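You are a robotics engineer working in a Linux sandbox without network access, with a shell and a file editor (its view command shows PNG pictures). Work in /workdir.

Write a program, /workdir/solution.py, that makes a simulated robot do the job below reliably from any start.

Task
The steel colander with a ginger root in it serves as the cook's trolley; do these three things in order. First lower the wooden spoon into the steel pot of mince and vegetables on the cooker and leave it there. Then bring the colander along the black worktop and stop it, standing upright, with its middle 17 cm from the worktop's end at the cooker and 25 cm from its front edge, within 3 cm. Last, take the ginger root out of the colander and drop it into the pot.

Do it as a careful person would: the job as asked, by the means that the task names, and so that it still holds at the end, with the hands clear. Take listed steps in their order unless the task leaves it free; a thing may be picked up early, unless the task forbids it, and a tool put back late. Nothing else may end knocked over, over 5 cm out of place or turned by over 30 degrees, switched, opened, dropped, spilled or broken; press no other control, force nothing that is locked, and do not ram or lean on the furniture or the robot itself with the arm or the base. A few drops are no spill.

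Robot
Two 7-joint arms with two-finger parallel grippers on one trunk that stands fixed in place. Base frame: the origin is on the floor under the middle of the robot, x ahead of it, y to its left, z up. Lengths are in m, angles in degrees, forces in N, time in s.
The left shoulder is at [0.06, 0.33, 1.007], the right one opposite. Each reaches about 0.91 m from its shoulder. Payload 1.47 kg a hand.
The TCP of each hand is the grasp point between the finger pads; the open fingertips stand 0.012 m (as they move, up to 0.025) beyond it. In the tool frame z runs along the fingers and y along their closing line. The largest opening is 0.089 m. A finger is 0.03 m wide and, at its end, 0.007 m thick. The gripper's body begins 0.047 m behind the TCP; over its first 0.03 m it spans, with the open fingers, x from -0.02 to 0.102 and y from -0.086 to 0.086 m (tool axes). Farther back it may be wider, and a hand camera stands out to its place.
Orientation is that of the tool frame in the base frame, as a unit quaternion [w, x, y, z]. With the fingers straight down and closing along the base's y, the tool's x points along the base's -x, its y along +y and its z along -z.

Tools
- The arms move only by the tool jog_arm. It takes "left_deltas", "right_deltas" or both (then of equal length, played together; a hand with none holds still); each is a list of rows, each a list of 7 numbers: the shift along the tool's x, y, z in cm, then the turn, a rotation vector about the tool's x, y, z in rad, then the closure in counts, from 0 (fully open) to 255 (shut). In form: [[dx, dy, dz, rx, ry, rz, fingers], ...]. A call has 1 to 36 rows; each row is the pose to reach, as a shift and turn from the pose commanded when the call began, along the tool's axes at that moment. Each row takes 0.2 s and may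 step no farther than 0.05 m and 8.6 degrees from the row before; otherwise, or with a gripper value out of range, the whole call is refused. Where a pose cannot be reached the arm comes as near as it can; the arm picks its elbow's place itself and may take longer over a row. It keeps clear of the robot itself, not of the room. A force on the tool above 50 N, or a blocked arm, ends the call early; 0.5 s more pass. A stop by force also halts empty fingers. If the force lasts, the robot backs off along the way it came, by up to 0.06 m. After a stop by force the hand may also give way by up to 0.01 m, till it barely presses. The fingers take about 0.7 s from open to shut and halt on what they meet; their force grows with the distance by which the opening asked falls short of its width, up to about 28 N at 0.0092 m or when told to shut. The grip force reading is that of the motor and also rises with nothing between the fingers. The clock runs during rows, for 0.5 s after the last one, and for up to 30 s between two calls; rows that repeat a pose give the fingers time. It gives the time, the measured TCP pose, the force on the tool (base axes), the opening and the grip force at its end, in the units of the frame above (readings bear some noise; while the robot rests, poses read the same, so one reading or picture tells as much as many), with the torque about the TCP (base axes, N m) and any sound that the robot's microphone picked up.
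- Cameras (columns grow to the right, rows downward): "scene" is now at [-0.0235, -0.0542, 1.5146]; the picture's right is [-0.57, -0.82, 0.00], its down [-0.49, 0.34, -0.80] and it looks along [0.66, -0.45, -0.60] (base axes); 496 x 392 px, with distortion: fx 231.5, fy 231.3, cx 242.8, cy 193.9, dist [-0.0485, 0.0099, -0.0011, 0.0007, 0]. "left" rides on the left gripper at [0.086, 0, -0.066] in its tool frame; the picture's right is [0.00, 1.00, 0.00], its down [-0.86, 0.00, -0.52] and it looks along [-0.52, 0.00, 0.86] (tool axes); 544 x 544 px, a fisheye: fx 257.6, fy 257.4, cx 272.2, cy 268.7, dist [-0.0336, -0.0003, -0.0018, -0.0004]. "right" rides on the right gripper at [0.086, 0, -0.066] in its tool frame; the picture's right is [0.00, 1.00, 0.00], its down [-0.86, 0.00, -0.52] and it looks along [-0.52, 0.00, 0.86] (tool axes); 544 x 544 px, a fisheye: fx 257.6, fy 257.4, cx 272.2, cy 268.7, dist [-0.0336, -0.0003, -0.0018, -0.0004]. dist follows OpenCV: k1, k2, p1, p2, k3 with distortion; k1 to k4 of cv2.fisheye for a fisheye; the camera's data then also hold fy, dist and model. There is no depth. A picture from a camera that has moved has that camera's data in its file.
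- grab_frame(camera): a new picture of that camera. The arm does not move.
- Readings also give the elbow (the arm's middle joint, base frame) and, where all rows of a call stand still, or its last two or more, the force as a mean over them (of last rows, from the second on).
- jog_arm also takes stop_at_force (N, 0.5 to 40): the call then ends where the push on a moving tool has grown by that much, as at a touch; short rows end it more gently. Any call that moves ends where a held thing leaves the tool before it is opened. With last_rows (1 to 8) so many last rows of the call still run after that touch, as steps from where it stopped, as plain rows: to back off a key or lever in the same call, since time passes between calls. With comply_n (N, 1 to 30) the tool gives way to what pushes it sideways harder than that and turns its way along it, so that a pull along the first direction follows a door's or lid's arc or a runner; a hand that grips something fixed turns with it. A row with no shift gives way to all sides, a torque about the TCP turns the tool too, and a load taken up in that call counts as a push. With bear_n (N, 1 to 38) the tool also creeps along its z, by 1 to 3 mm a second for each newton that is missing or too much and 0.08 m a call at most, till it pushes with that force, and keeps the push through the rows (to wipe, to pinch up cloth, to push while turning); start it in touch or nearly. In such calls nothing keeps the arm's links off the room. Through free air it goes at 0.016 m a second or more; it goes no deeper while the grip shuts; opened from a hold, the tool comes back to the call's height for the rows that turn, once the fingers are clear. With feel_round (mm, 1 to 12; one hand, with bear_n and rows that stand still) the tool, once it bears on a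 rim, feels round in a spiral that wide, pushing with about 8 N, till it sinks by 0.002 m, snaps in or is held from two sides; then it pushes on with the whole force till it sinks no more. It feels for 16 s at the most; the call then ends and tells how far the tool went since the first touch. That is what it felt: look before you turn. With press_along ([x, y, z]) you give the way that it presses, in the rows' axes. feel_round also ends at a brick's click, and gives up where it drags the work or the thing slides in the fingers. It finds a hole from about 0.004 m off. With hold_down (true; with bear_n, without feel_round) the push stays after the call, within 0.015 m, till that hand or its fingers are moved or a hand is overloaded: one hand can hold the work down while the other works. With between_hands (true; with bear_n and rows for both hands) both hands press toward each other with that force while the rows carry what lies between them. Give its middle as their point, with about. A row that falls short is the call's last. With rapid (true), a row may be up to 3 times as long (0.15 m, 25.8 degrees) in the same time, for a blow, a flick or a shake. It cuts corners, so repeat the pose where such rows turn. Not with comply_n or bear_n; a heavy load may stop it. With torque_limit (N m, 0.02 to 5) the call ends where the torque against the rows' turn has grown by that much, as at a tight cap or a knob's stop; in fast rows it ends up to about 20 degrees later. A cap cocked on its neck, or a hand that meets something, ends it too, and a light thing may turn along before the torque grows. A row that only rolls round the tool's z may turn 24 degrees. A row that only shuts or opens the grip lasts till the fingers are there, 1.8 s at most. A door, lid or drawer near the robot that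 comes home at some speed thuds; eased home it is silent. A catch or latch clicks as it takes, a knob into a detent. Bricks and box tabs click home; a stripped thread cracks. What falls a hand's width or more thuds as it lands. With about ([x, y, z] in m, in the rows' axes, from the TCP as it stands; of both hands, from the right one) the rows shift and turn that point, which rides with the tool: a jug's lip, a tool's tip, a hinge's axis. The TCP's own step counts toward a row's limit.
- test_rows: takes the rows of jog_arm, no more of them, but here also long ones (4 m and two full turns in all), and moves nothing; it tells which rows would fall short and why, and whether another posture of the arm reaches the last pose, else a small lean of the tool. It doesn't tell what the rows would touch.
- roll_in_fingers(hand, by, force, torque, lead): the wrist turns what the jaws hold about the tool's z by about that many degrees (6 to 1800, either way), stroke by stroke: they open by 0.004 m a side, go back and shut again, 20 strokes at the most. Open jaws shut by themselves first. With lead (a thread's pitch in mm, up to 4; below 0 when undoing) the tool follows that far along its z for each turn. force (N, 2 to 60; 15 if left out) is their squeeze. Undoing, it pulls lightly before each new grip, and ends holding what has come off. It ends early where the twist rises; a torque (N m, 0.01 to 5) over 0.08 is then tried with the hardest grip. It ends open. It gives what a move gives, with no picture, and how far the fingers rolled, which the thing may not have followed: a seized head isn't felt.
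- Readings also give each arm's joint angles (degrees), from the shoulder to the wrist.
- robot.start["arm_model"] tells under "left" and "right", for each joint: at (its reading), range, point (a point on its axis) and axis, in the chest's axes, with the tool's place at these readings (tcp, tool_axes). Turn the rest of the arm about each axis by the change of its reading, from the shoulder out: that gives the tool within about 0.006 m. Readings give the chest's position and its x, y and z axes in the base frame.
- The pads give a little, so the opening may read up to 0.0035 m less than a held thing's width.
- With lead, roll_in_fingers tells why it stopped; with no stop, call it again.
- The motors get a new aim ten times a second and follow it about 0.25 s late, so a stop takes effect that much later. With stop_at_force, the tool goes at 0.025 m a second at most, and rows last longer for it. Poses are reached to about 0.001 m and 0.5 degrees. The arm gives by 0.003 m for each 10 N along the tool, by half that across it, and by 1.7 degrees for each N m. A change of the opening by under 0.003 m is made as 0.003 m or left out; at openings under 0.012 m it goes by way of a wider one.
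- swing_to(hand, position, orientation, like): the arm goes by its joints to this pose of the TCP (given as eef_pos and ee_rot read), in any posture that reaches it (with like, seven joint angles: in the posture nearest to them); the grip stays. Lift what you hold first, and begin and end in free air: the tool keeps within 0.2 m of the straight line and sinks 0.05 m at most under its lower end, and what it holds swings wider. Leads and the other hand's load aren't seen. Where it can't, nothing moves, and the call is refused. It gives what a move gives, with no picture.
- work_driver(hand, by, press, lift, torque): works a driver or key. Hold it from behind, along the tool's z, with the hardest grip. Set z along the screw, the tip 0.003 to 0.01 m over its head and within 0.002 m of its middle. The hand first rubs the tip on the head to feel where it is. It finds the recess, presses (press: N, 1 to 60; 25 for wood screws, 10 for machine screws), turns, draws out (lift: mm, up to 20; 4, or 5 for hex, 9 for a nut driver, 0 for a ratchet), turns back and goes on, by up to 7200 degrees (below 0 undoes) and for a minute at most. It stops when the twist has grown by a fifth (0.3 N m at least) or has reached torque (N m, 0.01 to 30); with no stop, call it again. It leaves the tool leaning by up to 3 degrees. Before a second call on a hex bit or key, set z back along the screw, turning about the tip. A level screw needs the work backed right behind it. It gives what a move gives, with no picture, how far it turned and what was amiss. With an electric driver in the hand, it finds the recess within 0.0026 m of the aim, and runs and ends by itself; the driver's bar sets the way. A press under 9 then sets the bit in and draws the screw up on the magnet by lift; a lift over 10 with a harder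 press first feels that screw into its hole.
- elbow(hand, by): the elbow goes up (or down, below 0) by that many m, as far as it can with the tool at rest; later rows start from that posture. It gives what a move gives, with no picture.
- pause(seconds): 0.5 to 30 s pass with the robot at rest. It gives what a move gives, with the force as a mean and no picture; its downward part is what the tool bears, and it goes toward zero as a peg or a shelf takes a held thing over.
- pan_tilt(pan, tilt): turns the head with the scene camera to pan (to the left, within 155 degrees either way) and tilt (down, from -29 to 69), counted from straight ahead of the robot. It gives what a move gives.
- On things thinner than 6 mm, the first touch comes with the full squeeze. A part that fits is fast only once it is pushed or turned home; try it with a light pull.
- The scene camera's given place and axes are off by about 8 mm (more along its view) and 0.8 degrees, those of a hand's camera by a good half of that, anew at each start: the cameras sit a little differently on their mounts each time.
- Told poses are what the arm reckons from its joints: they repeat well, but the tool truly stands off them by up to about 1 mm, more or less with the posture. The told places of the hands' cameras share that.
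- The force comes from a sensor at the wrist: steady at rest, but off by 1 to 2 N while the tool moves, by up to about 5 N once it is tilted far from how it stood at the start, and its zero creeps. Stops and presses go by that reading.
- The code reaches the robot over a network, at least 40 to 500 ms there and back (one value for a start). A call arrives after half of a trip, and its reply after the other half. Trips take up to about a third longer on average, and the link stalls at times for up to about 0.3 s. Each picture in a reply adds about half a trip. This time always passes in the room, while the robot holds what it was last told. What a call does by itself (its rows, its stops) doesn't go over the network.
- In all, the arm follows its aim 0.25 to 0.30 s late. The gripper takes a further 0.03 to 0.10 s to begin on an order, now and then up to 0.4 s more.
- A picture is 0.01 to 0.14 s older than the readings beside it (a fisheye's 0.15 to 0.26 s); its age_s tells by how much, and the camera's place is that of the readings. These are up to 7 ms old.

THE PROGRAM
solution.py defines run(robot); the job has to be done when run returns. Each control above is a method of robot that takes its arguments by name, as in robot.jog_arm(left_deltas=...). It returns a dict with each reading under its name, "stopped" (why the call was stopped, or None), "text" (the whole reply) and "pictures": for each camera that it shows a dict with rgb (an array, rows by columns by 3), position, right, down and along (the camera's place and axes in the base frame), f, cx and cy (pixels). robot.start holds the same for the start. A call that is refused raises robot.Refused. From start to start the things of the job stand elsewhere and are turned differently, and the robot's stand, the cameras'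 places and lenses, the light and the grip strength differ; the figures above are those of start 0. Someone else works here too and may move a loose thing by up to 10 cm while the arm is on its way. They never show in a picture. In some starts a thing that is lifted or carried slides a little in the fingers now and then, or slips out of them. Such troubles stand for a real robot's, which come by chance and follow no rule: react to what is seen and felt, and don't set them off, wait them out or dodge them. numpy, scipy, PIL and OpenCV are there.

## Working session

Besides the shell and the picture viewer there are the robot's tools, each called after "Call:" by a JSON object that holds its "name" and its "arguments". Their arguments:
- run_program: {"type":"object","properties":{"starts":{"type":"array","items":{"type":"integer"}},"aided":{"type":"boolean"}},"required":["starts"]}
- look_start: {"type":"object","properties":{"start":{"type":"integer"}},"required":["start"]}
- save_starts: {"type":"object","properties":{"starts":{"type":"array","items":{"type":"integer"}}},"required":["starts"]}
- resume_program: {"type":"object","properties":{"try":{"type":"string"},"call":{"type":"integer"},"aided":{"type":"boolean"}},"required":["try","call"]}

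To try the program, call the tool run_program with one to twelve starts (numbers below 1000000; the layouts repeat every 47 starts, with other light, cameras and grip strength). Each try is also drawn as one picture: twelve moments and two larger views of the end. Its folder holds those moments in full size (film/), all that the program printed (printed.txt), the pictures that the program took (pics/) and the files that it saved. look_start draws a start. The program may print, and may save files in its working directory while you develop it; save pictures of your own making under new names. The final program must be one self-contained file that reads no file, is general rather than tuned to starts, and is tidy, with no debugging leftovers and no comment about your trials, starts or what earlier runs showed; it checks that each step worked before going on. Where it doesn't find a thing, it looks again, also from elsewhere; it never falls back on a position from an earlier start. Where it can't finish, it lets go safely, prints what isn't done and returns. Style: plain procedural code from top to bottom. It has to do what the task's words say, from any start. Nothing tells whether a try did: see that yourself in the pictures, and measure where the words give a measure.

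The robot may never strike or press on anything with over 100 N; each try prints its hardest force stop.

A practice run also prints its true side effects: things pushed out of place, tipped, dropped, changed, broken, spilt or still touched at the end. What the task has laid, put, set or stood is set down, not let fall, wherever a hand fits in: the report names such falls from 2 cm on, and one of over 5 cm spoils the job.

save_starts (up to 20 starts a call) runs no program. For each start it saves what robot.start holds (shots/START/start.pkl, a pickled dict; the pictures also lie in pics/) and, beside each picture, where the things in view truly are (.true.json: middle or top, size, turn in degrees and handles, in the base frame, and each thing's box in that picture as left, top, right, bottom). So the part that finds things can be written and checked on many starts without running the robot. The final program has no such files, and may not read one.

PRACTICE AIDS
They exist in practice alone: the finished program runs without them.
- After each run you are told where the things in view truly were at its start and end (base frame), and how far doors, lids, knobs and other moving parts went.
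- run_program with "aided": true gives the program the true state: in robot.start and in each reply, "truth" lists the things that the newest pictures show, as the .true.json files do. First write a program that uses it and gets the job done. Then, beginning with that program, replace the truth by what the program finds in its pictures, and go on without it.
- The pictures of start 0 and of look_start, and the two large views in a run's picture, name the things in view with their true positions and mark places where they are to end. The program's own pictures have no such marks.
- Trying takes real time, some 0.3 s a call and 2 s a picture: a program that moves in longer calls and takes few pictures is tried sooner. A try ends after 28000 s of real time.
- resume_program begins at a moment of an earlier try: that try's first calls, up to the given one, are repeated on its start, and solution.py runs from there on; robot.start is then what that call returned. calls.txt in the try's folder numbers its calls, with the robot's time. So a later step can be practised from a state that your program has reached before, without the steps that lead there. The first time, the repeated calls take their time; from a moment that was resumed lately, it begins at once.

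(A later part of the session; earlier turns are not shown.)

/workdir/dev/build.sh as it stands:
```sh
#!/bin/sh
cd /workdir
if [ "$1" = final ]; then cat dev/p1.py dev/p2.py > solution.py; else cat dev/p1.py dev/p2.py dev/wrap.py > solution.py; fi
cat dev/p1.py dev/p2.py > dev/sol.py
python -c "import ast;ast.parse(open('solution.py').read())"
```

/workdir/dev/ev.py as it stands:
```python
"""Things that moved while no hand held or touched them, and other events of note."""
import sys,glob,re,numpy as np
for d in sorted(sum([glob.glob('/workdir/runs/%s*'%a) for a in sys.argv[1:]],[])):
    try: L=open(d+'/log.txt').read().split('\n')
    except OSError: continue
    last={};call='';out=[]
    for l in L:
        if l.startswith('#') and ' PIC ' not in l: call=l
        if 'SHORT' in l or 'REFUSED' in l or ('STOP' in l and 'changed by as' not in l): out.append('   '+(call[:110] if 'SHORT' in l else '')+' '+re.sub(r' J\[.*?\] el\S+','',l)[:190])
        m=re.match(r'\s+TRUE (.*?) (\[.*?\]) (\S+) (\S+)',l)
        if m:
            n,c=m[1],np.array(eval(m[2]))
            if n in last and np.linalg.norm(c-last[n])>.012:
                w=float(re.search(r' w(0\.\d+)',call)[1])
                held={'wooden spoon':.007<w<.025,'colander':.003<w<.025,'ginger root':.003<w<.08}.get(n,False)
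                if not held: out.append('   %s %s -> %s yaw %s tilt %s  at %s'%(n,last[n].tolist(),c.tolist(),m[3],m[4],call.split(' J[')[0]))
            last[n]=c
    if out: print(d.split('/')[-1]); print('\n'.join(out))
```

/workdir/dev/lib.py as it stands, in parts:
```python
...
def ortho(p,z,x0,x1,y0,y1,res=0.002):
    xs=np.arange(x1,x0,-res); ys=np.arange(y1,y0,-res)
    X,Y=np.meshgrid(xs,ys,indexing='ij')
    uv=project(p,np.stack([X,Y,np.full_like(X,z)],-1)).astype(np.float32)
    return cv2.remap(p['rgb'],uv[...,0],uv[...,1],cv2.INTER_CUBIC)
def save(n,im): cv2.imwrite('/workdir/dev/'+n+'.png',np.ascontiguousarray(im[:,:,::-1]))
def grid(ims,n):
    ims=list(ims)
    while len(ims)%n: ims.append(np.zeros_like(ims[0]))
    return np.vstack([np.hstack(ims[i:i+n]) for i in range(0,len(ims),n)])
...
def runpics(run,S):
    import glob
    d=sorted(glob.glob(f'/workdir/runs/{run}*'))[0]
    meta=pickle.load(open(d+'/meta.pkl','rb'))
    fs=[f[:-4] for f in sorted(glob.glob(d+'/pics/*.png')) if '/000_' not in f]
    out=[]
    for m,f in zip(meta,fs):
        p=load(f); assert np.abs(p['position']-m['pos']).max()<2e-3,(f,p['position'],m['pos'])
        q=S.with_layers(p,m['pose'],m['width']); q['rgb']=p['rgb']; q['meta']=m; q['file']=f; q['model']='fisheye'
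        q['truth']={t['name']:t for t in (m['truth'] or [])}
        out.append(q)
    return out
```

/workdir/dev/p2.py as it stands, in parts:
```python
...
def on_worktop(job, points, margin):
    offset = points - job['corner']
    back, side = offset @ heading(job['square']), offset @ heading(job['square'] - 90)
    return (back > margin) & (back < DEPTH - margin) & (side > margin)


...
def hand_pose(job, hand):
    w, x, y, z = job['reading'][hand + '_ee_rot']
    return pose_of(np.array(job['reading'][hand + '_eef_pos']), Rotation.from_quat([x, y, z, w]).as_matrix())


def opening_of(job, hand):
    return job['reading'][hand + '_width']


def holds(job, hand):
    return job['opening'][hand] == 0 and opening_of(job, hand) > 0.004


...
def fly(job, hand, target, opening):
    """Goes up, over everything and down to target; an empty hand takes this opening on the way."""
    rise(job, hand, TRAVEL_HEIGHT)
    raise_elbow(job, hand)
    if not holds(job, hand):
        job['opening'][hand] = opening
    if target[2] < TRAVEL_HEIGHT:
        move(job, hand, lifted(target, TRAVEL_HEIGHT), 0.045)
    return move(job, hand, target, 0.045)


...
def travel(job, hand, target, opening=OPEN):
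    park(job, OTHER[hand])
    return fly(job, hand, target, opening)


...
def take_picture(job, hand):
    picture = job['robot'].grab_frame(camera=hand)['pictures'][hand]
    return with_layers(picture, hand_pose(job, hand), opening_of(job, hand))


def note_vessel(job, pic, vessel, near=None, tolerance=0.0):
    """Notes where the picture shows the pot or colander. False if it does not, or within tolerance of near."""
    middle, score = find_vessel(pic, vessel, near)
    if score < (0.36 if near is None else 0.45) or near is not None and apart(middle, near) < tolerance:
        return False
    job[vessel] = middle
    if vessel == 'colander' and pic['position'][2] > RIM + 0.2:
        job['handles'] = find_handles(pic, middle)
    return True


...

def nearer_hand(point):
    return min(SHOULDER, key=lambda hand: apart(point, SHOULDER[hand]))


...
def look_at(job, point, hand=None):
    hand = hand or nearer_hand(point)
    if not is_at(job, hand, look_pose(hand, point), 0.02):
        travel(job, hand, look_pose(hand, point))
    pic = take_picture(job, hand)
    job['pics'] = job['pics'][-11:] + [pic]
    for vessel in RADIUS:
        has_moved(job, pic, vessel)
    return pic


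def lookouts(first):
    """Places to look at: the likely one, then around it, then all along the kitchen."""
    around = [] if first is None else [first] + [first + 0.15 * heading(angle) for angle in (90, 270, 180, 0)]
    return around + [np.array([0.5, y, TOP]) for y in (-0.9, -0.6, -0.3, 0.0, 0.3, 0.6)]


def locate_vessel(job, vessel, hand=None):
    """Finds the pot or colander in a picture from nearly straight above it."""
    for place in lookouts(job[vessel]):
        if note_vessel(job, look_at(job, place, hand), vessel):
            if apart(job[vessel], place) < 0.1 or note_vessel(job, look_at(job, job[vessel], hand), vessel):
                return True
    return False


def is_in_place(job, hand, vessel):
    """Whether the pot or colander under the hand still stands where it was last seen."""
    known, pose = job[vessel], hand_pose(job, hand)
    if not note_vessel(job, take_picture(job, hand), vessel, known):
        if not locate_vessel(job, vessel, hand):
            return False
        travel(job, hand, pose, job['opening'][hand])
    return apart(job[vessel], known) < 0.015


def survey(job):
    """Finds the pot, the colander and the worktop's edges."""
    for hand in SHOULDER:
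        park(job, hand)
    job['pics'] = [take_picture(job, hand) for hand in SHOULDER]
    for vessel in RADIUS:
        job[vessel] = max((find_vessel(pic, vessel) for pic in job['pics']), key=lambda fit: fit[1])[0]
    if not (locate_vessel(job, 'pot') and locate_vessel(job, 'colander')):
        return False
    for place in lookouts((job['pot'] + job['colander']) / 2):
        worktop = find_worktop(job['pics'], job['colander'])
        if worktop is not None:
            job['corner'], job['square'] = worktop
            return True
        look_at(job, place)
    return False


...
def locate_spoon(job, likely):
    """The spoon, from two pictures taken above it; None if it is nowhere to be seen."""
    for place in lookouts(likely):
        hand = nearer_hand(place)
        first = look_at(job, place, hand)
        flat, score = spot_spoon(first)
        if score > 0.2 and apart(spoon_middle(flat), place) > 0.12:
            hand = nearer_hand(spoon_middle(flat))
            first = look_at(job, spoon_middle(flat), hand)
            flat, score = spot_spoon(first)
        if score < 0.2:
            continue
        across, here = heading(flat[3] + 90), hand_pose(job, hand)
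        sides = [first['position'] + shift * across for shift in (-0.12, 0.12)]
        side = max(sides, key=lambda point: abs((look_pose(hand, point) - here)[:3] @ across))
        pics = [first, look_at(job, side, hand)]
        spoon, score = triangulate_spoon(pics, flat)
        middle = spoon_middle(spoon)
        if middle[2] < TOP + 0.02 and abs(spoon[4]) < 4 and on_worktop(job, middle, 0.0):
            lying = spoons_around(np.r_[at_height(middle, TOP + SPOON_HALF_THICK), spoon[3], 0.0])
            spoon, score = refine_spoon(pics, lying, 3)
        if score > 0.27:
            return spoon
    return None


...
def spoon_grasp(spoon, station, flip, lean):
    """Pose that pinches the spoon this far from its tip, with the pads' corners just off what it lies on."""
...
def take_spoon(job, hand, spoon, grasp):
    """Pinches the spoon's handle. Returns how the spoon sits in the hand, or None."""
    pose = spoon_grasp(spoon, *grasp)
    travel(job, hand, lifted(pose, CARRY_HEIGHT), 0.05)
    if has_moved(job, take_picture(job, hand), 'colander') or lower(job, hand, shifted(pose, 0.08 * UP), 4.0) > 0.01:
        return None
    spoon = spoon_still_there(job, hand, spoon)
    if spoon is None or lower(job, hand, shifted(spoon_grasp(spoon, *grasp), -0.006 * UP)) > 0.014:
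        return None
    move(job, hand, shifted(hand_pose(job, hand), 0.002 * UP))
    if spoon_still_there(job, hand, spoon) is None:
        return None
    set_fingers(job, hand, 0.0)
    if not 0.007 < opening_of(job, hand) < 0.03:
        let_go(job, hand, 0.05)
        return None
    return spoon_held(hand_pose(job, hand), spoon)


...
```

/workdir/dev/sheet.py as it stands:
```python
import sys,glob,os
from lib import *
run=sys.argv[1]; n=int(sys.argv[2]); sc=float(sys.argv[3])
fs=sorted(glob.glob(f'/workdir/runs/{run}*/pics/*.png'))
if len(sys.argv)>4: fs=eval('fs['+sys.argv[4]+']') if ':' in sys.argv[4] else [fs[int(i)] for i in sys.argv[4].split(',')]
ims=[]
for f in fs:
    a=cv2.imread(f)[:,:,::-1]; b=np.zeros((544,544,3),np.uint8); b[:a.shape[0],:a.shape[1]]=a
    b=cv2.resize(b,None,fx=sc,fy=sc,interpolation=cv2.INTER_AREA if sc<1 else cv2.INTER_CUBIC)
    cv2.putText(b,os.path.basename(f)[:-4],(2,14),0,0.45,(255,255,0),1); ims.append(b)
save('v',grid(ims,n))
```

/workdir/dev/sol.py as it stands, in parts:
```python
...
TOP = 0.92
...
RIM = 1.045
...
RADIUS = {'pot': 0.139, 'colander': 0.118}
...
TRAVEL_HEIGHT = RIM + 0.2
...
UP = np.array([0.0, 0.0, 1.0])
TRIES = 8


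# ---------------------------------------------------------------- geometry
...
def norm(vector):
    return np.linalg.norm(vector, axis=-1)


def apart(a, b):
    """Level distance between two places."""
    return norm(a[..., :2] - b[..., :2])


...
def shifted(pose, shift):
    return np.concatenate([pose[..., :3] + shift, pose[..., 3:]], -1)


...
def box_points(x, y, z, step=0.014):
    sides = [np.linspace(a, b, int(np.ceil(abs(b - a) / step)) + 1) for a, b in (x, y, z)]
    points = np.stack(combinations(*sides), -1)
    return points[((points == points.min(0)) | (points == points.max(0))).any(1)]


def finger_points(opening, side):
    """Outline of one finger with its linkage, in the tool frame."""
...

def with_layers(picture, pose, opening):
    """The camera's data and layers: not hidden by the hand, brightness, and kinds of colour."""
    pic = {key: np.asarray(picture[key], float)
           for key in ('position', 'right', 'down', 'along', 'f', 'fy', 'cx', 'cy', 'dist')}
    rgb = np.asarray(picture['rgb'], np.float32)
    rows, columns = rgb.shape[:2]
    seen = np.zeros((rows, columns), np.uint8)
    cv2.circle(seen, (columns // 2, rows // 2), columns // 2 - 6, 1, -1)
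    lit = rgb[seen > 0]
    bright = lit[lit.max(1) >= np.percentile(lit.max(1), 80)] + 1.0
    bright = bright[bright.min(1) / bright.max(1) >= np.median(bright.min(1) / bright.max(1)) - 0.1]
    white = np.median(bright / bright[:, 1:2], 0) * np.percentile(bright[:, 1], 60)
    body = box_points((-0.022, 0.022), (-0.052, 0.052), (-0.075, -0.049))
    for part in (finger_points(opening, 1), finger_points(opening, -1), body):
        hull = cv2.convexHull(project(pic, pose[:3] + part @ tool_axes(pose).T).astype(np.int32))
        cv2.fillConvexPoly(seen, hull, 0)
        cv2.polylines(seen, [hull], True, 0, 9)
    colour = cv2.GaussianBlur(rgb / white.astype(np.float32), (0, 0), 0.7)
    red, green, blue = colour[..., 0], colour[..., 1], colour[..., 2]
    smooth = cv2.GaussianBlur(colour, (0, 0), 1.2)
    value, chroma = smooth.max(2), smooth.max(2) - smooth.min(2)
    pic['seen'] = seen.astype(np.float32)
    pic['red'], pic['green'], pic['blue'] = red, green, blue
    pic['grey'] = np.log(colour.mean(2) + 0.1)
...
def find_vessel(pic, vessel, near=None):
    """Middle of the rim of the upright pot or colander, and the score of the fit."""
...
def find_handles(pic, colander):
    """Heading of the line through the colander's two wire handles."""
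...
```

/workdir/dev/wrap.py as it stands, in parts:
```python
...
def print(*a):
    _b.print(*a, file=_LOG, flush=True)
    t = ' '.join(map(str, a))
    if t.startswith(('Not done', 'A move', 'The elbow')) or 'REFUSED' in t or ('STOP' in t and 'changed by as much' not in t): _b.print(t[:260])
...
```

Call:
{"name": "run_program", "arguments": {"starts": [7,11,13,17,19,2], "aided": true}}

```text
start 7: the program ran to its end; ended at 362 s after 159 calls; force stops 0; side effects: none; picture: runs/015_start7/film.png
truly, at the start (base frame, m): wooden spoon middle [0.435, -0.314, 0.926], turned -21.0 degrees; steel pot middle [0.754, -0.063, 0.991], turned -150.0 degrees; colander middle [0.38, -0.58, 0.982], turned -90.0 degrees; black worktop top [0.59, -1.06, 0.92], turned -90.0 degrees; ginger root middle [0.47, -0.58, 0.934], turned -90.0 degrees; medium burner cap middle [0.492, -0.069, 0.919], turned -90.0 degrees; jar lid middle [0.555, -0.625, 1.02], turned -130.0 degrees; garlic paste jar middle [0.555, -0.625, 0.971], turned -130.0 degrees; lid middle [0.555, -0.78, 1.187], turned -120.0 degrees; back right burner knob middle [0.323, -0.095, 0.828], turned to 0.0 degrees (shut 0.0, open 170.0); pan support middle [0.615, -0.072, 0.918], turned -90.0 degrees; front right burner knob middle [0.323, -0.17, 0.828], turned to 0.0 degrees (shut 0.0, open 170.0)
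truly, at the end (base frame, m): wooden spoon middle [0.435, -0.314, 0.926], turned -21.0 degrees; steel pot middle [0.754, -0.063, 0.991], turned -150.0 degrees; colander middle [0.38, -0.58, 0.982], turned -90.0 degrees; black worktop top [0.59, -1.06, 0.92], turned -90.0 degrees; ginger root middle [0.47, -0.58, 0.934], turned -90.0 degrees; jar lid middle [0.555, -0.625, 1.02], turned -130.0 degrees; small burner cap middle [0.492, 0.217, 0.919], turned -90.0 degrees
truly, parts that move: back right burner knob turns from 0 (shut) to 170 (open) degrees: 0 at the start, 0 to 0 on the way, 0 at the end; front right burner knob turns from 0 (shut) to 170 (open) degrees: 0 at the start, 0 to 0 on the way, 0 at the end; top drawer slides from 0 (shut) to 475 (open) mm: 0 at the start, 0 to 0 on the way, 0 at the end; second drawer slides from 0 (shut) to 475 (open) mm: 0 at the start, 0 to 0 on the way, 0 at the end
Not done: lowering the spoon into the pot
Not done: having the ginger in the colander
Not done: bringing the colander to its place
Not done: dropping the ginger into the pot
Not done: seeing the spoon and the colander still in their places

start 11: the program ran to its end; ended at 324 s after 139 calls; force stops 0; side effects: none; picture: runs/015_start11/film.png
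truly, at the start (base frame, m): wooden spoon middle [0.386, -0.399, 0.926], turned -170.0 degrees; steel pot middle [0.704, -0.163, 0.991], turned -150.0 degrees; colander middle [0.33, -0.68, 0.982], turned -90.0 degrees; black worktop top [0.54, -1.16, 0.92], turned -90.0 degrees; ginger root middle [0.42, -0.68, 0.934], turned -90.0 degrees; lid middle [0.505, -0.88, 1.187], turned -120.0 degrees; jar lid middle [0.505, -0.725, 1.02], turned -130.0 degrees; small burner cap middle [0.442, 0.117, 0.919], turned -90.0 degrees; medium burner cap middle [0.442, -0.169, 0.919], turned -90.0 degrees; sunflower oil bottle middle [0.505, -0.88, 1.056], turned -120.0 degrees; garlic paste jar middle [0.505, -0.725, 0.971], turned -130.0 degrees; oven temperature knob middle [0.273, 0.018, 0.828], turned to 0.0 degrees (shut 0.0, open 270.0); pan support middle [0.565, 0.115, 0.918], turned -90.0 degrees; pan support middle [0.564, -0.172, 0.918], turned -90.0 degrees
truly, at the end (base frame, m): wooden spoon middle [0.661, -0.108, 1.024], turned -73.0 degrees; steel pot middle [0.704, -0.163, 0.991], turned -150.0 degrees; colander middle [0.435, -0.512, 0.982], turned -92.0 degrees; ginger root middle [0.766, -0.166, 0.994], turned -166.0 degrees; medium burner cap middle [0.442, -0.169, 0.919], turned -90.0 degrees
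truly, parts that move: oven temperature knob turns from 0 (shut) to 270 (open) degrees: 0 at the start, 0 to 0 on the way, 0 at the end; front right burner knob turns from 0 (shut) to 170 (open) degrees: 0 at the start, 0 to 0 on the way, 0 at the end; back right burner knob turns from 0 (shut) to 170 (open) degrees: 0 at the start, 0 to 0 on the way, 0 at the end; top drawer slides from 0 (shut) to 475 (open) mm: 0 at the start, 0 to 0 on the way, 0 at the end; second drawer slides from 0 (shut) to 475 (open) mm: 0 at the start, 0 to 0 on the way, 0 at the end

start 13: the program ran to its end; ended at 759 s after 388 calls; force stops 0; side effects: none; picture: runs/015_start13/film.png
truly, at the start (base frame, m): wooden spoon middle [0.428, -0.35, 0.926], turned 179.0 degrees; steel pot middle [0.704, -0.113, 0.991], turned -150.0 degrees; colander middle [0.33, -0.63, 0.982], turned -90.0 degrees; ginger root middle [0.42, -0.63, 0.934], turned -90.0 degrees; medium burner cap middle [0.442, -0.119, 0.919], turned -90.0 degrees; small burner cap middle [0.442, 0.167, 0.919], turned -90.0 degrees; pan support middle [0.565, -0.122, 0.918], turned -90.0 degrees
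truly, at the end (base frame, m): wooden spoon middle [0.705, -0.183, 1.026], turned 111.0 degrees; steel pot middle [0.704, -0.113, 0.991], turned -150.0 degrees; colander middle [0.437, -0.466, 0.982], turned -90.0 degrees; ginger root middle [0.757, -0.113, 0.993], turned -8.0 degrees; small burner cap middle [0.442, 0.167, 0.919], turned -90.0 degrees; jar lid middle [0.505, -0.675, 1.02], turned -130.0 degrees
truly, parts that move: front right burner knob turns from 0 (shut) to 170 (open) degrees: 0 at the start, 0 to 0 on the way, 0 at the end; back right burner knob turns from 0 (shut) to 170 (open) degrees: 0 at the start, 0 to 0 on the way, 0 at the end; top drawer slides from 0 (shut) to 475 (open) mm: 0 at the start, 0 to 0 on the way, 0 at the end; second drawer slides from 0 (shut) to 475 (open) mm: 0 at the start, 0 to 0 on the way, 0 at the end; cooker switch turns from -9 (shut) to 9 (open) degrees: 9 at the start, 9 to 9 on the way, 9 at the end; front left burner knob turns from 0 (shut) to 170 (open) degrees: 0 at the start, 0 to 0 on the way, 0 at the end; back left burner knob turns from 0 (shut) to 170 (open) degrees: 0 at the start, 0 to 0 on the way, 0 at the end; oven temperature knob turns from 0 (shut) to 270 (open) degrees: 0 at the start, 0 to 0 on the way, 0 at the end

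start 17: the program ran to its end; ended at 326 s after 144 calls; force stops 0; side effects: none; picture: runs/015_start17/film.png
truly, at the start (base frame, m): wooden spoon middle [0.376, -0.343, 0.926], turned 15.0 degrees; steel pot middle [0.704, -0.113, 0.991], turned -150.0 degrees; colander middle [0.33, -0.63, 0.982], turned -90.0 degrees; ginger root middle [0.42, -0.63, 0.934], turned -90.0 degrees; medium burner cap middle [0.442, -0.119, 0.919], turned -90.0 degrees; small burner cap middle [0.442, 0.167, 0.919], turned -90.0 degrees; pan support middle [0.565, -0.122, 0.918], turned -90.0 degrees; oven temperature knob middle [0.273, 0.068, 0.828], turned to 0.0 degrees (shut 0.0, open 270.0); back right burner knob middle [0.273, -0.145, 0.828], turned to 0.0 degrees (shut 0.0, open 170.0); pan support middle [0.564, 0.166, 0.918], turned -90.0 degrees; front right burner knob middle [0.273, -0.22, 0.828], turned to 0.0 degrees (shut 0.0, open 170.0)
truly, at the end (base frame, m): wooden spoon middle [0.684, -0.187, 1.029], turned 100.0 degrees; steel pot middle [0.704, -0.113, 0.991], turned -150.0 degrees; colander middle [0.431, -0.465, 0.982], turned -90.0 degrees; ginger root middle [0.756, -0.112, 0.993], turned -10.0 degrees; jar lid middle [0.505, -0.675, 1.02], turned -130.0 degrees; small burner cap middle [0.442, 0.167, 0.919], turned -90.0 degrees
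truly, parts that move: oven temperature knob turns from 0 (shut) to 270 (open) degrees: 0 at the start, 0 to 0 on the way, 0 at the end; back right burner knob turns from 0 (shut) to 170 (open) degrees: 0 at the start, 0 to 0 on the way, 0 at the end; front right burner knob turns from 0 (shut) to 170 (open) degrees: 0 at the start, 0 to 0 on the way, 0 at the end; back left burner knob turns from 0 (shut) to 170 (open) degrees: 0 at the start, 0 to 0 on the way, 0 at the end; top drawer slides from 0 (shut) to 475 (open) mm: 0 at the start, 0 to 0 on the way, 0 at the end; second drawer slides from 0 (shut) to 475 (open) mm: 0 at the start, 0 to 0 on the way, 0 at the end; socket switch turns from -7 (shut) to 7 (open) degrees: -7 at the start, -7 to -7 on the way, -7 at the end

start 19: the program ran to its end; ended at 383 s after 156 calls; force stops 0; side effects: none; picture: runs/015_start19/film.png
truly, at the start (base frame, m): wooden spoon middle [0.387, -0.457, 0.926], turned -170.0 degrees; steel pot middle [0.754, -0.163, 0.991], turned -150.0 degrees; colander middle [0.38, -0.68, 0.982], turned -90.0 degrees; black worktop top [0.59, -1.16, 0.92], turned -90.0 degrees; ginger root middle [0.47, -0.68, 0.934], turned -90.0 degrees; small burner cap middle [0.492, 0.117, 0.919], turned -90.0 degrees; medium burner cap middle [0.492, -0.169, 0.919], turned -90.0 degrees; oven temperature knob middle [0.323, 0.018, 0.828], turned to 0.0 degrees (shut 0.0, open 270.0); back left burner knob middle [0.323, 0.14, 0.828], turned to 0.0 degrees (shut 0.0, open 170.0); back right burner knob middle [0.323, -0.195, 0.828], turned to 0.0 degrees (shut 0.0, open 170.0); pan support middle [0.615, 0.115, 0.918], turned -90.0 degrees
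truly, at the end (base frame, m): wooden spoon middle [0.715, -0.118, 1.019], turned -71.0 degrees; steel pot middle [0.754, -0.163, 0.991], turned -150.0 degrees; colander middle [0.486, -0.513, 0.982], turned -89.0 degrees; black worktop top [0.59, -1.16, 0.92], turned -90.0 degrees; ginger root middle [0.692, -0.203, 0.989], turned -164.0 degrees
truly, parts that move: oven temperature knob turns from 0 (shut) to 270 (open) degrees: 0 at the start, 0 to 0 on the way, 0 at the end; back left burner knob turns from 0 (shut) to 170 (open) degrees: 0 at the start, 0 to 0 on the way, 0 at the end; back right burner knob turns from 0 (shut) to 170 (open) degrees: 0 at the start, 0 to 0 on the way, 0 at the end; front left burner knob turns from 0 (shut) to 170 (open) degrees: 0 at the start, 0 to 0 on the way, 0 at the end; front right burner knob turns from 0 (shut) to 170 (open) degrees: 0 at the start, 0 to 0 on the way, 0 at the end; top drawer slides from 0 (shut) to 475 (open) mm: 0 at the start, 0 to 0 on the way, 0 at the end; second drawer slides from 0 (shut) to 475 (open) mm: 0 at the start, 0 to 0 on the way, 0 at the end

start 2: the program ran to its end; ended at 397 s after 176 calls; force stops 0; side effects: none; picture: runs/015_start2/film.png
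truly, at the start (base frame, m): wooden spoon middle [0.475, 0.191, 0.926], turned 174.0 degrees; steel pot middle [0.854, 0.437, 0.991], turned -150.0 degrees; colander middle [0.48, -0.08, 0.982], turned -90.0 degrees; black worktop top [0.69, -0.56, 0.92], turned -90.0 degrees; ginger root middle [0.57, -0.08, 0.934], turned -90.0 degrees; lid middle [0.655, -0.28, 1.187], turned -120.0 degrees; jar lid middle [0.655, -0.125, 1.02], turned -130.0 degrees; garlic paste jar middle [0.655, -0.125, 0.971], turned -130.0 degrees; sunflower oil bottle middle [0.655, -0.28, 1.056], turned -120.0 degrees; front right burner knob middle [0.423, 0.33, 0.828], turned to 0.0 degrees (shut 0.0, open 170.0)
truly, at the end (base frame, m): wooden spoon middle [0.828, 0.37, 1.028], turned 92.0 degrees; steel pot middle [0.854, 0.437, 0.991], turned -150.0 degrees; colander middle [0.59, 0.086, 0.982], turned -90.0 degrees; black worktop top [0.69, -0.56, 0.92], turned -90.0 degrees; ginger root middle [0.889, 0.455, 0.989], turned -153.0 degrees; lid middle [0.655, -0.28, 1.187], turned -120.0 degrees; sunflower oil bottle middle [0.655, -0.28, 1.056], turned -120.0 degrees; spice plate middle [0.48, -0.55, 0.933], turned -90.0 degrees
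truly, parts that move: front right burner knob turns from 0 (shut) to 170 (open) degrees: 0 at the start, 0 to 0 on the way, 0 at the end; back right burner knob turns from 0 (shut) to 170 (open) degrees: 0 at the start, 0 to 0 on the way, 0 at the end; top drawer slides from 0 (shut) to 475 (open) mm: 0 at the start, 0 to 0 on the way, 0 at the end; second drawer slides from 0 (shut) to 475 (open) mm: 0 at the start, 0 to 0 on the way, 0 at the end
#88 t203 rise<take_ginger<move_ginger r [0.565, -0.079, 1.159] [115, -12, 0] J[24, 27, 14, 50, -19, 106, -83] el1.25 F[-0.4, -0.5, -0.6] w0.0000 STOP stopped in row 10 (right hand): the held thing left the tool; the commanded pose is now the measured one
```

```bash
cd /workdir; python dev/ev.py 015; grep "  > " runs/015_start7/log.txt | grep -v "find_vessel\|find_handles" | cut -c1-150 | head -30; echo; grep "  > \|^Done\|^The" runs/015_start13/log.txt | grep -v "find_vessel\|find_handles\|lower " | cut -c1-120 | head -120
```

```text
015_start11
   ginger root [0.765, -0.17, 1.011] -> [0.766, -0.166, 0.995] yaw -166.0 tilt 10  at #122 t292 set_fingers<let_go<move_ginger r [0.755, -0.173, 1.02] [14, 27, 0]
015_start13
   ginger root [0.752, -0.118, 1.01] -> [0.757, -0.114, 0.994] yaw -8.0 tilt 4  at #372 t730 set_fingers<let_go<move_ginger r [0.755, -0.12, 1.022] [19, 35, 0]
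015_start17
   ginger root [0.753, -0.114, 1.011] -> [0.756, -0.112, 0.994] yaw -10.0 tilt 4  at #128 t296 set_fingers<let_go<move_ginger r [0.752, -0.116, 1.02] [18, 27, 0]
015_start19
   wooden spoon [0.387, -0.457, 0.926] -> [0.467, -0.469, 0.926] yaw -170.0 tilt 4  at #27 t72 lower<take_spoon<spoon_into_pot r [0.417, -0.451, 0.956] [10, -12, 0]
   ginger root [0.696, -0.198, 1.032] -> [0.692, -0.203, 0.989] yaw -164.0 tilt 17  at #138 t346 set_fingers<let_go<move_ginger r [0.693, -0.2, 1.042] [33, 18, 0]
015_start2
    #88 t203 rise<take_ginger<move_ginger r [0.565, -0.079, 1.159] [115, -12, 0] F[-0.4, -0.5, -0.6] w0.0000 STOP stopped in row 10 (right hand): the held thing left the tool; the commanded pose
   ginger root [0.567, -0.081, 0.934] -> [0.564, -0.064, 0.934] yaw -109.0 tilt 0  at #88 t203 rise<take_ginger<move_ginger r [0.565, -0.079, 1.159] [115, -12, 0]
   ginger root [0.888, 0.449, 1.036] -> [0.89, 0.455, 0.991] yaw -153.0 tilt 23  at #159 t365 set_fingers<let_go<move_ginger l [0.877, 0.447, 1.038] [7, 45, 0]
  > find_worktop ([0.228, -0.244, 0.92], 0.000) (2.1s)
  > spot_spoon ([0.543, -0.36, 1.021, 158.824, 0.0], 0.500) (1.7s)
  > triangulate_spoon ([0.574, -0.372, 0.948, 158.472, -2.082], 0.535) (1.1s)
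  > locate_spoon [0.574, -0.372, 0.948, 158.472, -2.082] (4.1s)
  > plan_spoon (right, [0.15, 180.0, -6.0]) (3.0s)
  > lower 0.000 (0.0s)
  > refine ([0.577, -0.373, 0.948, 158.342, -2.082], 0.803) shift 4
  > spoon_still_there [0.577, -0.373, 0.948, 158.342, -2.082] (0.2s)
  > lower -0.000 (0.0s)
  > refine ([0.588, -0.378, 0.948, 158.342, -2.082], 0.843) shift 12
  > spoon_still_there [0.588, -0.378, 0.948, 158.342, -2.082] (0.2s)
  > spot_spoon ([0.546, -0.361, 1.021, 159.234, 0.0], 0.501) (1.6s)
  > triangulate_spoon ([0.573, -0.373, 0.947, 158.351, -2.149], 0.532) (1.0s)
  > locate_spoon [0.573, -0.373, 0.947, 158.351, -2.149] (3.9s)
  > plan_spoon (right, [0.15, 180.0, -6.0]) (2.8s)
  > lower -0.001 (0.0s)
  > refine ([0.58, -0.373, 0.947, 158.545, -2.149], 0.808) shift 7
  > spoon_still_there [0.58, -0.373, 0.947, 158.545, -2.149] (0.2s)
  > lower 0.001 (0.0s)
  > refine ([0.588, -0.377, 0.947, 158.389, -2.149], 0.851) shift 8
  > spoon_still_there [0.588, -0.377, 0.947, 158.389, -2.149] (0.2s)
  > spot_spoon ([0.549, -0.362, 1.021, 159.184, 0.0], 0.499) (1.7s)
  > triangulate_spoon ([0.573, -0.373, 0.948, 158.284, -2.156], 0.534) (1.1s)
  > locate_spoon [0.573, -0.373, 0.948, 158.284, -2.156] (4.0s)
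  > plan_spoon (right, [0.15, 180.0, -6.0]) (3.0s)
  > lower -0.000 (0.0s)
  > refine ([0.579, -0.374, 0.948, 158.284, -2.156], 0.810) shift 7
  > spoon_still_there [0.579, -0.374, 0.948, 158.284, -2.156] (0.2s)
  > lower -0.000 (0.0s)
  > refine ([0.586, -0.376, 0.948, 158.478, -2.156], 0.848) shift 7

  > find_worktop ([0.188, -0.296, 0.92], 0.000) (2.1s)
Done: finding the pot, the colander and the worktop
  > spot_spoon ([0.275, -0.345, 0.926, -0.73, 0.0], 0.477) (1.7s)
  > triangulate_spoon ([0.273, -0.341, 0.931, -1.27, -1.292], 0.465) (1.3s)
  > locate_spoon [0.273, -0.343, 0.926, -0.881, 0.0] (4.9s)
  > plan_spoon (right, [0.15, 0.0, 0.0]) (1.5s)
  > refine ([0.271, -0.345, 0.926, -1.046, 0.0], 0.762) shift 4
  > spoon_still_there [0.271, -0.345, 0.926, -1.046, 0.0] (0.2s)
  > refine ([0.276, -0.346, 0.926, -0.874, 0.0], 0.849) shift 5
  > spoon_still_there [0.276, -0.346, 0.926, -0.874, 0.0] (0.2s)
  > is_in_place False (0.6s)
  > is_in_place True (0.6s)
  > spot_spoon ([0.648, -0.06, 1.021, 296.0, 0.0], 0.368) (1.7s)
  > triangulate_spoon ([0.656, -0.045, 0.964, -69.152, 21.918], 0.391) (1.1s)
  > locate_spoon [0.656, -0.045, 0.964, -69.152, 21.918] (4.5s)
Done: lowering the spoon into the pot
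  > spot_ginger None (0.3s)
  > spot_ginger arr(1121, 3) mean [0.434, -0.628, 0.934] (0.4s)
The ginger is not in the colander yet.
  > plan_slide ([0.295, -0.407, 0.92]) (2.0s)
  > is_in_place True (0.3s)
  > spot_ginger arr(2209, 3) mean [0.424, -0.628, 0.934] (0.4s)
  > spot_ginger arr(2108, 3) mean [0.425, -0.632, 0.934] (0.3s)
The ginger is not in the colander yet.
  > plan_ginger (right, [0.426, -0.63, 0.943, 285.0, 6.0, 0.0], 0.072) (0.9s)
  > find_ginger arr(1809, 3) mean [0.424, -0.633, 0.934]
  > find_ginger arr(1622, 3) mean [0.423, -0.634, 0.934]
  > pose_in_colander [0.303, -0.407, 0.963, 260.0, 6.0, 0.0] (0.1s)
  > is_in_place False (12.4s)
  > pose_in_colander None (0.1s)
  > spot_ginger None (0.3s)
  > spot_ginger arr(2114, 3) mean [0.427, -0.633, 0.934] (0.4s)
The ginger is not in the colander yet.
  > plan_ginger (right, [0.427, -0.63, 0.944, 285.0, 12.0, 0.0], 0.072) (1.0s)
  > find_ginger arr(1802, 3) mean [0.426, -0.635, 0.934]
  > find_ginger arr(1681, 3) mean [0.424, -0.636, 0.934]
  > pose_in_colander [0.471, -0.098, 0.964, 320.0, 9.0, 0.0] (0.2s)
  > is_in_place False (11.7s)
  > pose_in_colander [0.589, 0.202, 0.963, 30.0, 24.0, 0.0] (0.1s)
  > is_in_place False (10.8s)
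  > pose_in_colander [0.587, 0.203, 0.963, 30.0, 24.0, 0.0] (0.2s)
  > is_in_place False (11.2s)
  > spot_ginger None (0.3s)
  > spot_ginger arr(2112, 3) mean [0.43, -0.632, 0.934] (0.4s)
The ginger is not in the colander yet.
  > plan_ginger (right, [0.429, -0.628, 0.944, 285.0, 12.0, 0.0], 0.072) (1.1s)
  > find_ginger arr(1871, 3) mean [0.428, -0.634, 0.934]
  > find_ginger arr(1647, 3) mean [0.427, -0.635, 0.934]
  > pose_in_colander [0.297, -0.408, 0.964, 260.0, 9.0, 0.0] (0.2s)
  > is_in_place True (0.2s)
  > spot_ginger arr(1806, 3) mean [0.3, -0.408, 0.954] (0.1s)
Done: having the ginger in the colander
  > off_goal 0.147 (0.0s)
  > plan_slide ([0.438, -0.466, 0.92]) (2.2s)
  > is_in_place True (0.3s)
  > off_goal 0.004 (0.0s)
Done: bringing the colander to its place
  > spot_ginger arr(1583, 3) mean [0.434, -0.46, 0.954] (0.1s)
  > off_goal 0.004 (0.0s)
  > plan_ginger (right, [0.435, -0.465, 0.965, 265.0, 6.0, 0.0], 0.062) (0.2s)
  > find_ginger arr(1513, 3) mean [0.432, -0.463, 0.954]
  > find_ginger arr(1534, 3) mean [0.432, -0.463, 0.954]
  > pose_in_pot [0.756, -0.12, 1.022, 19.351, 36.0, 0.0] (0.4s)
  > is_in_place True (0.6s)
  > spot_ginger None (0.3s)
  > spot_ginger arr(1951, 3) mean [0.762, -0.113, 0.989] (0.1s)
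Done: dropping the ginger into the pot
  > spot_spoon ([0.65, -0.044, 1.021, 292.54, 0.0], 0.353) (1.7s)
  > triangulate_spoon ([0.654, -0.044, 0.961, -69.006, 22.491], 0.349) (0.9s)
  > locate_spoon [0.654, -0.044, 0.961, -69.006, 22.491] (3.9s)
  > off_goal 0.005 (0.0s)
Done: seeing the spoon and the colander still in their places
```

```bash
cd /workdir; n=$(grep -n "pose_in_colander" runs/015_start13/log.txt | head -1 | cut -d: -f1); sed -n "$n,+32p" runs/015_start13/log.txt | sed -E 's/ J\[[^]]*\]//' | cut -c1-150; cd dev; python sheet.py 015_start13 4 0.45 22:30
```

```text
  > pose_in_colander [0.303, -0.407, 0.963, 260.0, 6.0, 0.0] (0.1s)
#85 t191 move_ginger<load_colander<run r [0.304, -0.407, 1.16] [-100, 6, 0] el1.26 F[0.0, -0.1, -0.7] w0.0648 
     TRUE ginger root [0.307, -0.403, 1.152] -119.0 1 [1.137, 1.167]
#86 PIC 22 right is_in_place<move_ginger<load_colander
     TRUE ginger root [0.307, -0.403, 1.151] -119.0 1 [1.136, 1.166]
  > find_vessel colander near 2mm ([0.301, -0.407, 1.045], 0.442)
#87 t193 rise<travel<look_at r [0.304, -0.407, 1.245] [-100, 6, 0] el1.28 F[0.0, 0.3, -1.1] w0.0648 
     TRUE ginger root [0.306, -0.402, 1.237] -119.0 1 [1.221, 1.252]
#88 t198 travel<look_at<locate_vessel r [0.346, -0.422, 1.245] [-18, 31, 0] el1.23 F[-0.1, -0.3, -1.1] w0.0648 
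     TRUE ginger root [0.347, -0.42, 1.236] -38.0 25 [1.2, 1.272]
#89 t199 travel<look_at<locate_vessel r [0.346, -0.421, 1.243] [-17, 31, 0] el1.23 F[-0.1, -0.1, -0.9] w0.0648 
     TRUE ginger root [0.346, -0.419, 1.234] -38.0 25 [1.198, 1.27]
#90 PIC 23 right look_at<locate_vessel<is_in_place
     TRUE ginger root [0.346, -0.419, 1.235] -38.0 25 [1.199, 1.271]
  > find_vessel pot near 7mm ([0.704, -0.115, 1.045], 0.452)
  > find_vessel colander near 1mm ([0.303, -0.406, 1.045], 0.701)
#91 t202 travel<look_at<locate_vessel r [0.348, -0.242, 1.246] [17, 31, 0] el1.24 F[-0.2, 0.2, -0.7] w0.0648 
     TRUE ginger root [0.348, -0.241, 1.237] -4.0 25 [1.201, 1.272]
#92 t203 travel<look_at<locate_vessel r [0.348, -0.244, 1.244] [16, 31, 0] el1.23 F[-0.1, 0.0, -0.6] w0.0648 
     TRUE ginger root [0.347, -0.243, 1.235] -4.0 25 [1.199, 1.271]
#93 PIC 24 right look_at<locate_vessel<is_in_place
  > find_vessel pot near 17mm ([0.705, -0.125, 1.045], 0.340)
  > find_vessel colander near 5mm ([0.301, -0.402, 1.045], 0.558)
  > find_vessel colander any ([0.3, -0.403, 1.045], 0.557)
  > find_handles 90.000 (0.0s)
#94 t207 travel<look_at<locate_vessel r [0.348, -0.418, 1.244] [-17, 31, 1] el1.23 F[-0.1, 0.0, -0.7] w0.0648 
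     TRUE ginger root [0.348, -0.416, 1.235] -37.0 25 [1.199, 1.272]
#95 t208 travel<look_at<locate_vessel r [0.348, -0.417, 1.244] [-17, 31, 0] el1.23 F[-0.2, 0.1, -0.9] w0.0648 
     TRUE ginger root [0.348, -0.416, 1.235] -37.0 25 [1.199, 1.271]
#96 PIC 25 right look_at<locate_vessel<is_in_place
  > find_vessel pot near 8mm ([0.704, -0.116, 1.045], 0.441)
  > find_vessel colander near 6mm ([0.304, -0.407, 1.045], 0.683)
#97 t211 travel<look_at<locate_vessel r [0.28, -0.535, 1.246] [-43, 31, 0] el1.23 F[0.3, 0.0, -0.9] w0.0648 
```

View /workdir/dev/v.png

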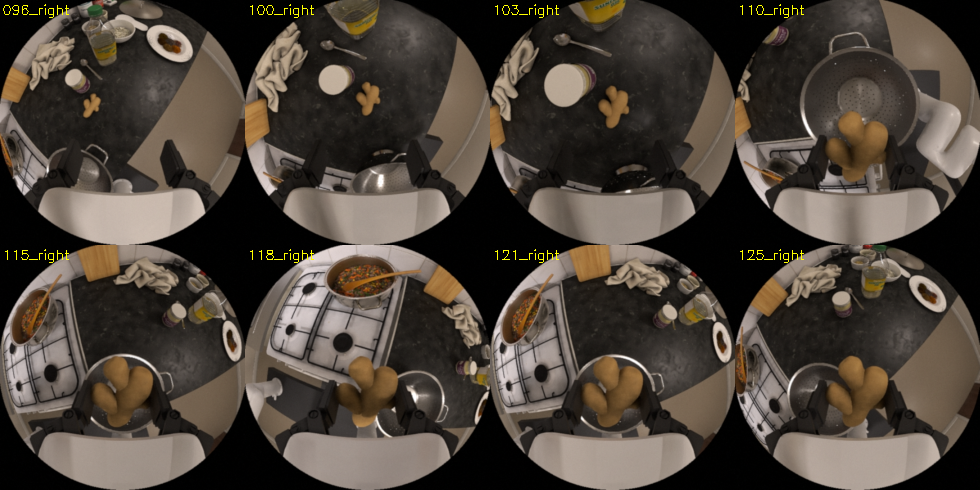

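```bash
cd /workdir/dev; python - <<'EOF'
s=open('p1.py').read()
s=s.replace('''def with_layers(picture, pose, opening):
    """The camera's data and layers: not hidden by the hand, brightness, and kinds of colour."""''','''def with_layers(picture, pose, opening, loaded=False):
    """The camera's data and layers: not hidden by the hand or its load, brightness, and kinds of colour."""''')
s=s.replace('''    body = box_points((-0.022, 0.022), (-0.052, 0.052), (-0.075, -0.049))
    for part in (finger_points(opening, 1), finger_points(opening, -1), body):
''','''    body = box_points((-0.022, 0.022), (-0.052, 0.052), (-0.075, -0.049))
    load = [box_points((-0.05, 0.05), (-opening / 2, opening / 2), (0.0, 0.015))] if loaded else []
    for part in [finger_points(opening, 1), finger_points(opening, -1), body] + load:
''')
open('p1.py','w').write(s)
s=open('p2.py').read()
s=s.replace('''    return with_layers(picture, hand_pose(job, hand), opening_of(job, hand))
''','''    return with_layers(picture, hand_pose(job, hand), opening_of(job, hand), holds(job, hand))
''')
a=s.index("def note_vessel("); b=s.index("def nearer_hand(")
s=s[:a]+'''def note_vessel(job, pic, vessel, middle):
    job[vessel] = middle
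    if vessel == 'colander' and pic['position'][2] > RIM + 0.25:
        job['handles'] = find_handles(pic, middle)


def has_moved(job, pic, vessel):
    """Whether the picture clearly shows the pot or colander away from its known place, which is then noted."""
    middle, score = find_vessel(pic, vessel, job[vessel])
    moved = score > CLEAR_RIM[vessel] and apart(middle, job[vessel]) > 0.025
    if moved:
        note_vessel(job, pic, vessel, middle)
    return moved


'''+s[b:]
s=s.replace('''    for vessel in RADIUS:
        has_moved(job, pic, vessel)
''','''    for vessel in RADIUS:
        if job[vessel] is not None:
            has_moved(job, pic, vessel)
''')
a=s.index("def locate_vessel("); b=s.index("def survey(")
s=s[:a]+'''def locate_vessel(job, vessel, hand=None):
    """Finds the pot or colander in a picture from nearly straight above it."""
    for place in lookouts(job[vessel]):
        for _ in range(2):
            pic = look_at(job, place, hand)
            middle, score = find_vessel(pic, vessel)
            if score < CLEAR_RIM[vessel]:
                break
            if apart(middle, place) < 0.1:
                note_vessel(job, pic, vessel, middle)
                return True
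            place = middle
    return False


def is_in_place(job, hand, vessel):
    """Whether the pot or colander under the hand still stands where it was last seen."""
    known, pose = job[vessel], hand_pose(job, hand)
    middle, score = find_vessel(take_picture(job, hand), vessel, known)
    if score > CLEAR_RIM[vessel] or score > 0.33 and apart(middle, known) < 0.015:
        job[vessel] = middle
    elif not (locate_vessel(job, vessel, hand) and travel(job, hand, pose, job['opening'][hand])):
        return False
    return apart(job[vessel], known) < 0.015


'''+s[b:]
s=s.replace("    if target[2] < TRAVEL_HEIGHT:\n","    if target[2] < TRAVEL_HEIGHT - 0.01:\n")
s=s.replace("if middle[2] < TOP + 0.02 and abs(spoon[4]) < 4 and on_worktop(job, middle, 0.0):","if middle[2] < TOP + 0.045 and abs(spoon[4]) < 6 and on_worktop(job, middle, 0.0):")
s=s.replace("shifted(spoon_grasp(spoon, *grasp), -0.006 * UP)) > 0.014:","shifted(spoon_grasp(spoon, *grasp), -0.015 * UP)) > 0.025:")
open('p2.py','w').write(s)
s=open('p1.py').read()
s=s.replace("TRIES = 8\n","TRIES = 8\nCLEAR_RIM = {'pot': 0.41, 'colander': 0.45}\n")
open('p1.py','w').write(s)
s=open('lib.py').read()
s=s.replace("q=S.with_layers(p,m['pose'],m['width'])","q=S.with_layers(p,m['pose'],m['width'],0.06<m['width']<0.08 or 0.004<m['width']<0.025)")
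open('lib.py','w').write(s)
EOF
sh build.sh; cat > t11.py <<'EOF'
import sys,glob,os,time,collections
import sol as S
from sol import *
from lib import runpics
R=collections.defaultdict(list)
for r in sorted(sum([glob.glob('../runs/%s*'%a) for a in sys.argv[1:]],[])):
    r=os.path.basename(r); P=runpics(r,S); last={}
    for p in P:
        for k,v in p['truth'].items(): last.setdefault(k,v)
    for i,p in enumerate(P):
        last.update(p['truth']); who=p['meta']['who']; w=p['meta']['width']
        load='ginger' if .06<w<.08 else 'spoon' if .004<w<.025 else ''
        for v,n in (('pot','steel pot'),('colander','colander')):
            c=np.array(last[n]['centre']); d=apart(p['position'],c)
            if 'look_at' in who:
                m,sc=find_vessel(p,v); R[(v,'any',load,'near' if d<.2 else 'far')].append((sc,1000*apart(m,c) if m is not None else -1,r[-7:],i))
            if d>.6 or p['position'][2]<RIM+.03 or ('look_at' in who and i%2): continue
            m,sc=find_vessel(p,v,c+[.03,-.02,0])
            R[(v,'look' if 'look_at' in who else 'hover',load,'near' if d<.2 else 'far')].append((sc,1000*apart(m,c) if m is not None else -1,r[-7:],i))
for k in sorted(R):
    a=np.array([x[:2] for x in R[k]]); good=(a[:,1]>=0)&(a[:,1]<22)
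    print(k,'n',len(a),'good',good.sum(),('score %.2f/%.2f err %.0f/%.0f'%(a[good,0].min(),np.median(a[good,0]),np.median(a[good,1]),a[good,1].max()) if good.any() else ''),'BAD',[(round(float(x[0]),2),int(x[1]),x[2],x[3]) for x in sorted(R[k],reverse=True) if x[1]>=22][:3])
EOF
time python t11.py 015
```

```text
('colander', 'any', '', 'far') n 77 good 45 score 0.33/0.68 err 7/15 BAD [(0.45, 427, 'start13', 38), (0.45, 427, 'start13', 85), (0.44, 748, 'start19', 23)]
('colander', 'any', '', 'near') n 56 good 56 score 0.60/0.70 err 4/8 BAD []
('colander', 'any', 'ginger', 'far') n 39 good 2 score 0.30/0.41 err 10/11 BAD [(0.5, 679, 'start13', 82), (0.5, 682, 'start13', 37), (0.5, 679, 'start13', 35)]
('colander', 'any', 'ginger', 'near') n 15 good 2 score 0.42/0.53 err 7/7 BAD [(0.36, 718, 'start13', 26), (0.34, 481, 'start13', 80), (0.34, 566, 'start13', 28)]
('colander', 'any', 'spoon', 'far') n 1 good 0  BAD []
('colander', 'hover', '', 'far') n 49 good 30 score 0.31/0.66 err 8/22 BAD [(0.33, 46, '_start7', 22), (0.33, 46, '_start7', 12), (0.32, 36, 'start17', 20)]
('colander', 'hover', '', 'near') n 32 good 30 score 0.45/0.58 err 4/8 BAD []
('colander', 'hover', 'ginger', 'far') n 6 good 1 score 0.57/0.57 err 17/17 BAD []
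('colander', 'hover', 'ginger', 'near') n 6 good 6 score 0.58/0.60 err 5/6 BAD []
('colander', 'hover', 'spoon', 'far') n 3 good 0  BAD []
('colander', 'look', '', 'far') n 37 good 32 score 0.30/0.69 err 8/16 BAD [(0.29, 136, 'start17', 34)]
('colander', 'look', '', 'near') n 22 good 22 score 0.60/0.71 err 4/8 BAD []
('colander', 'look', 'ginger', 'far') n 9 good 0  BAD []
('colander', 'look', 'ginger', 'near') n 8 good 3 score 0.45/0.49 err 9/11 BAD []
('colander', 'look', 'spoon', 'far') n 1 good 0  BAD [(0.29, 136, 'start17', 10)]
('pot', 'any', '', 'far') n 112 good 88 score 0.34/0.51 err 5/15 BAD [(0.45, 32, 'start17', 35), (0.43, 27, 'start11', 34), (0.43, 25, 'start13', 106)]
('pot', 'any', '', 'near') n 21 good 21 score 0.42/0.50 err 5/20 BAD []
('pot', 'any', 'ginger', 'far') n 53 good 37 score 0.31/0.44 err 7/16 BAD [(0.56, 28, 'start13', 75), (0.56, 29, 'start13', 62), (0.47, 27, 'start13', 77)]
('pot', 'any', 'ginger', 'near') n 1 good 0  BAD [(0.5, 22, 'start13', 51)]
('pot', 'any', 'spoon', 'near') n 1 good 1 score 0.44/0.44 err 11/11 BAD []
('pot', 'hover', '', 'far') n 69 good 14 score 0.36/0.48 err 4/17 BAD [(0.41, 28, 'start19', 19), (0.37, 27, 'start13', 15), (0.36, 48, 'start19', 29)]
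('pot', 'hover', 'ginger', 'far') n 8 good 3 score 0.45/0.63 err 11/21 BAD [(0.5, 30, 'start19', 26), (0.48, 32, 'start11', 21), (0.42, 39, 'start13', 22)]
('pot', 'hover', 'ginger', 'near') n 6 good 6 score 0.48/0.61 err 10/15 BAD []
('pot', 'hover', 'spoon', 'far') n 1 good 1 score 0.54/0.54 err 2/2 BAD []
('pot', 'hover', 'spoon', 'near') n 5 good 5 score 0.44/0.49 err 5/16 BAD []
('pot', 'look', '', 'far') n 46 good 44 score 0.34/0.52 err 6/15 BAD [(0.43, 25, 'start13', 106), (0.43, 27, 'start11', 34)]
('pot', 'look', '', 'near') n 13 good 13 score 0.43/0.50 err 5/17 BAD []
('pot', 'look', 'ginger', 'far') n 24 good 18 score 0.38/0.46 err 7/15 BAD [(0.56, 29, 'start13', 62), (0.53, 27, 'start13', 64), (0.4, 38, 'start13', 46)]
('pot', 'look', 'spoon', 'near') n 1 good 1 score 0.44/0.44 err 12/12 BAD []
real	3m30.781s
user	3m25.303s
sys	0m4.470s
```

```bash
cd /workdir/dev; cat > t12.py <<'EOF'
import sys,glob,os,pickle
import sol as S
from sol import *
from lib import runpics,save,grid,ortho
D=[]
for r in sorted(sum([glob.glob('../runs/%s*'%a) for a in sys.argv[1:]],[])):
    r=os.path.basename(r); P=runpics(r,S); last={}
    for p in P:
        for k,v in p['truth'].items(): last.setdefault(k,v)
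    seen=[]
    for i,p in enumerate(P):
        last.update(p['truth']); c=np.array(last['steel pot']['centre'])
        if apart(p['position'],c)>.3 or p['position'][2]<RIM+.08 or any(norm(p['position']-q)<.03 for q in seen): continue
        seen.append(p['position'])
        D.append((r,i,c,{k:(v.astype(np.float16) if getattr(v,'ndim',0)==2 else v) for k,v in p.items() if k not in('red','green','blue','wood','pale','bare')}))
pickle.dump(D,open('/tmp/pots.pkl','wb'))
print(len(D))
EOF
python t12.py 011 012 014 015
cat > t13.py <<'EOF'
import pickle
from sol import *
from lib import save,grid,ortho
D=pickle.load(open('/tmp/pots.pkl','rb')); E=[]
for r,i,c,p in D:
    p={k:(v.astype(np.float32) if getattr(v,'ndim',0)==2 else v) for k,v in p.items()}
    m,sc=find_vessel(p,'pot',c+[.03,-.02,0]); E.append((apart(m,c) if m is not None else 0,sc,r,i,c,p,m))
E.sort(key=lambda e:-e[0]); print(np.round(np.percentile([e[0]*1000 for e in E],[50,75,90,100])),np.round(np.percentile([e[1] for e in E],[0,10,50]),2))
ims=[]
for e,sc,r,i,c,p,m in E[:6]:
    a=ortho(p,RIM,c[0]-.18,c[0]+.18,c[1]-.18,c[1]+.18,.001)[:360,:360].copy()
    cv2.circle(a,(180,180),139,(0,255,0),1); cv2.circle(a,(int(180-1000*(m[1]-c[1])),int(180-1000*(m[0]-c[0]))),139,(255,0,0),1)
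    cv2.putText(a,'%s %d %.0fmm %.2f'%(r,i,e*1000,sc),(2,12),0,.45,(255,255,0)); ims.append(a)
save('v',grid(ims,3))
EOF
python t13.py
```

```text
132
[ 6. 11. 17. 39.] [0.   0.41 0.54]
```

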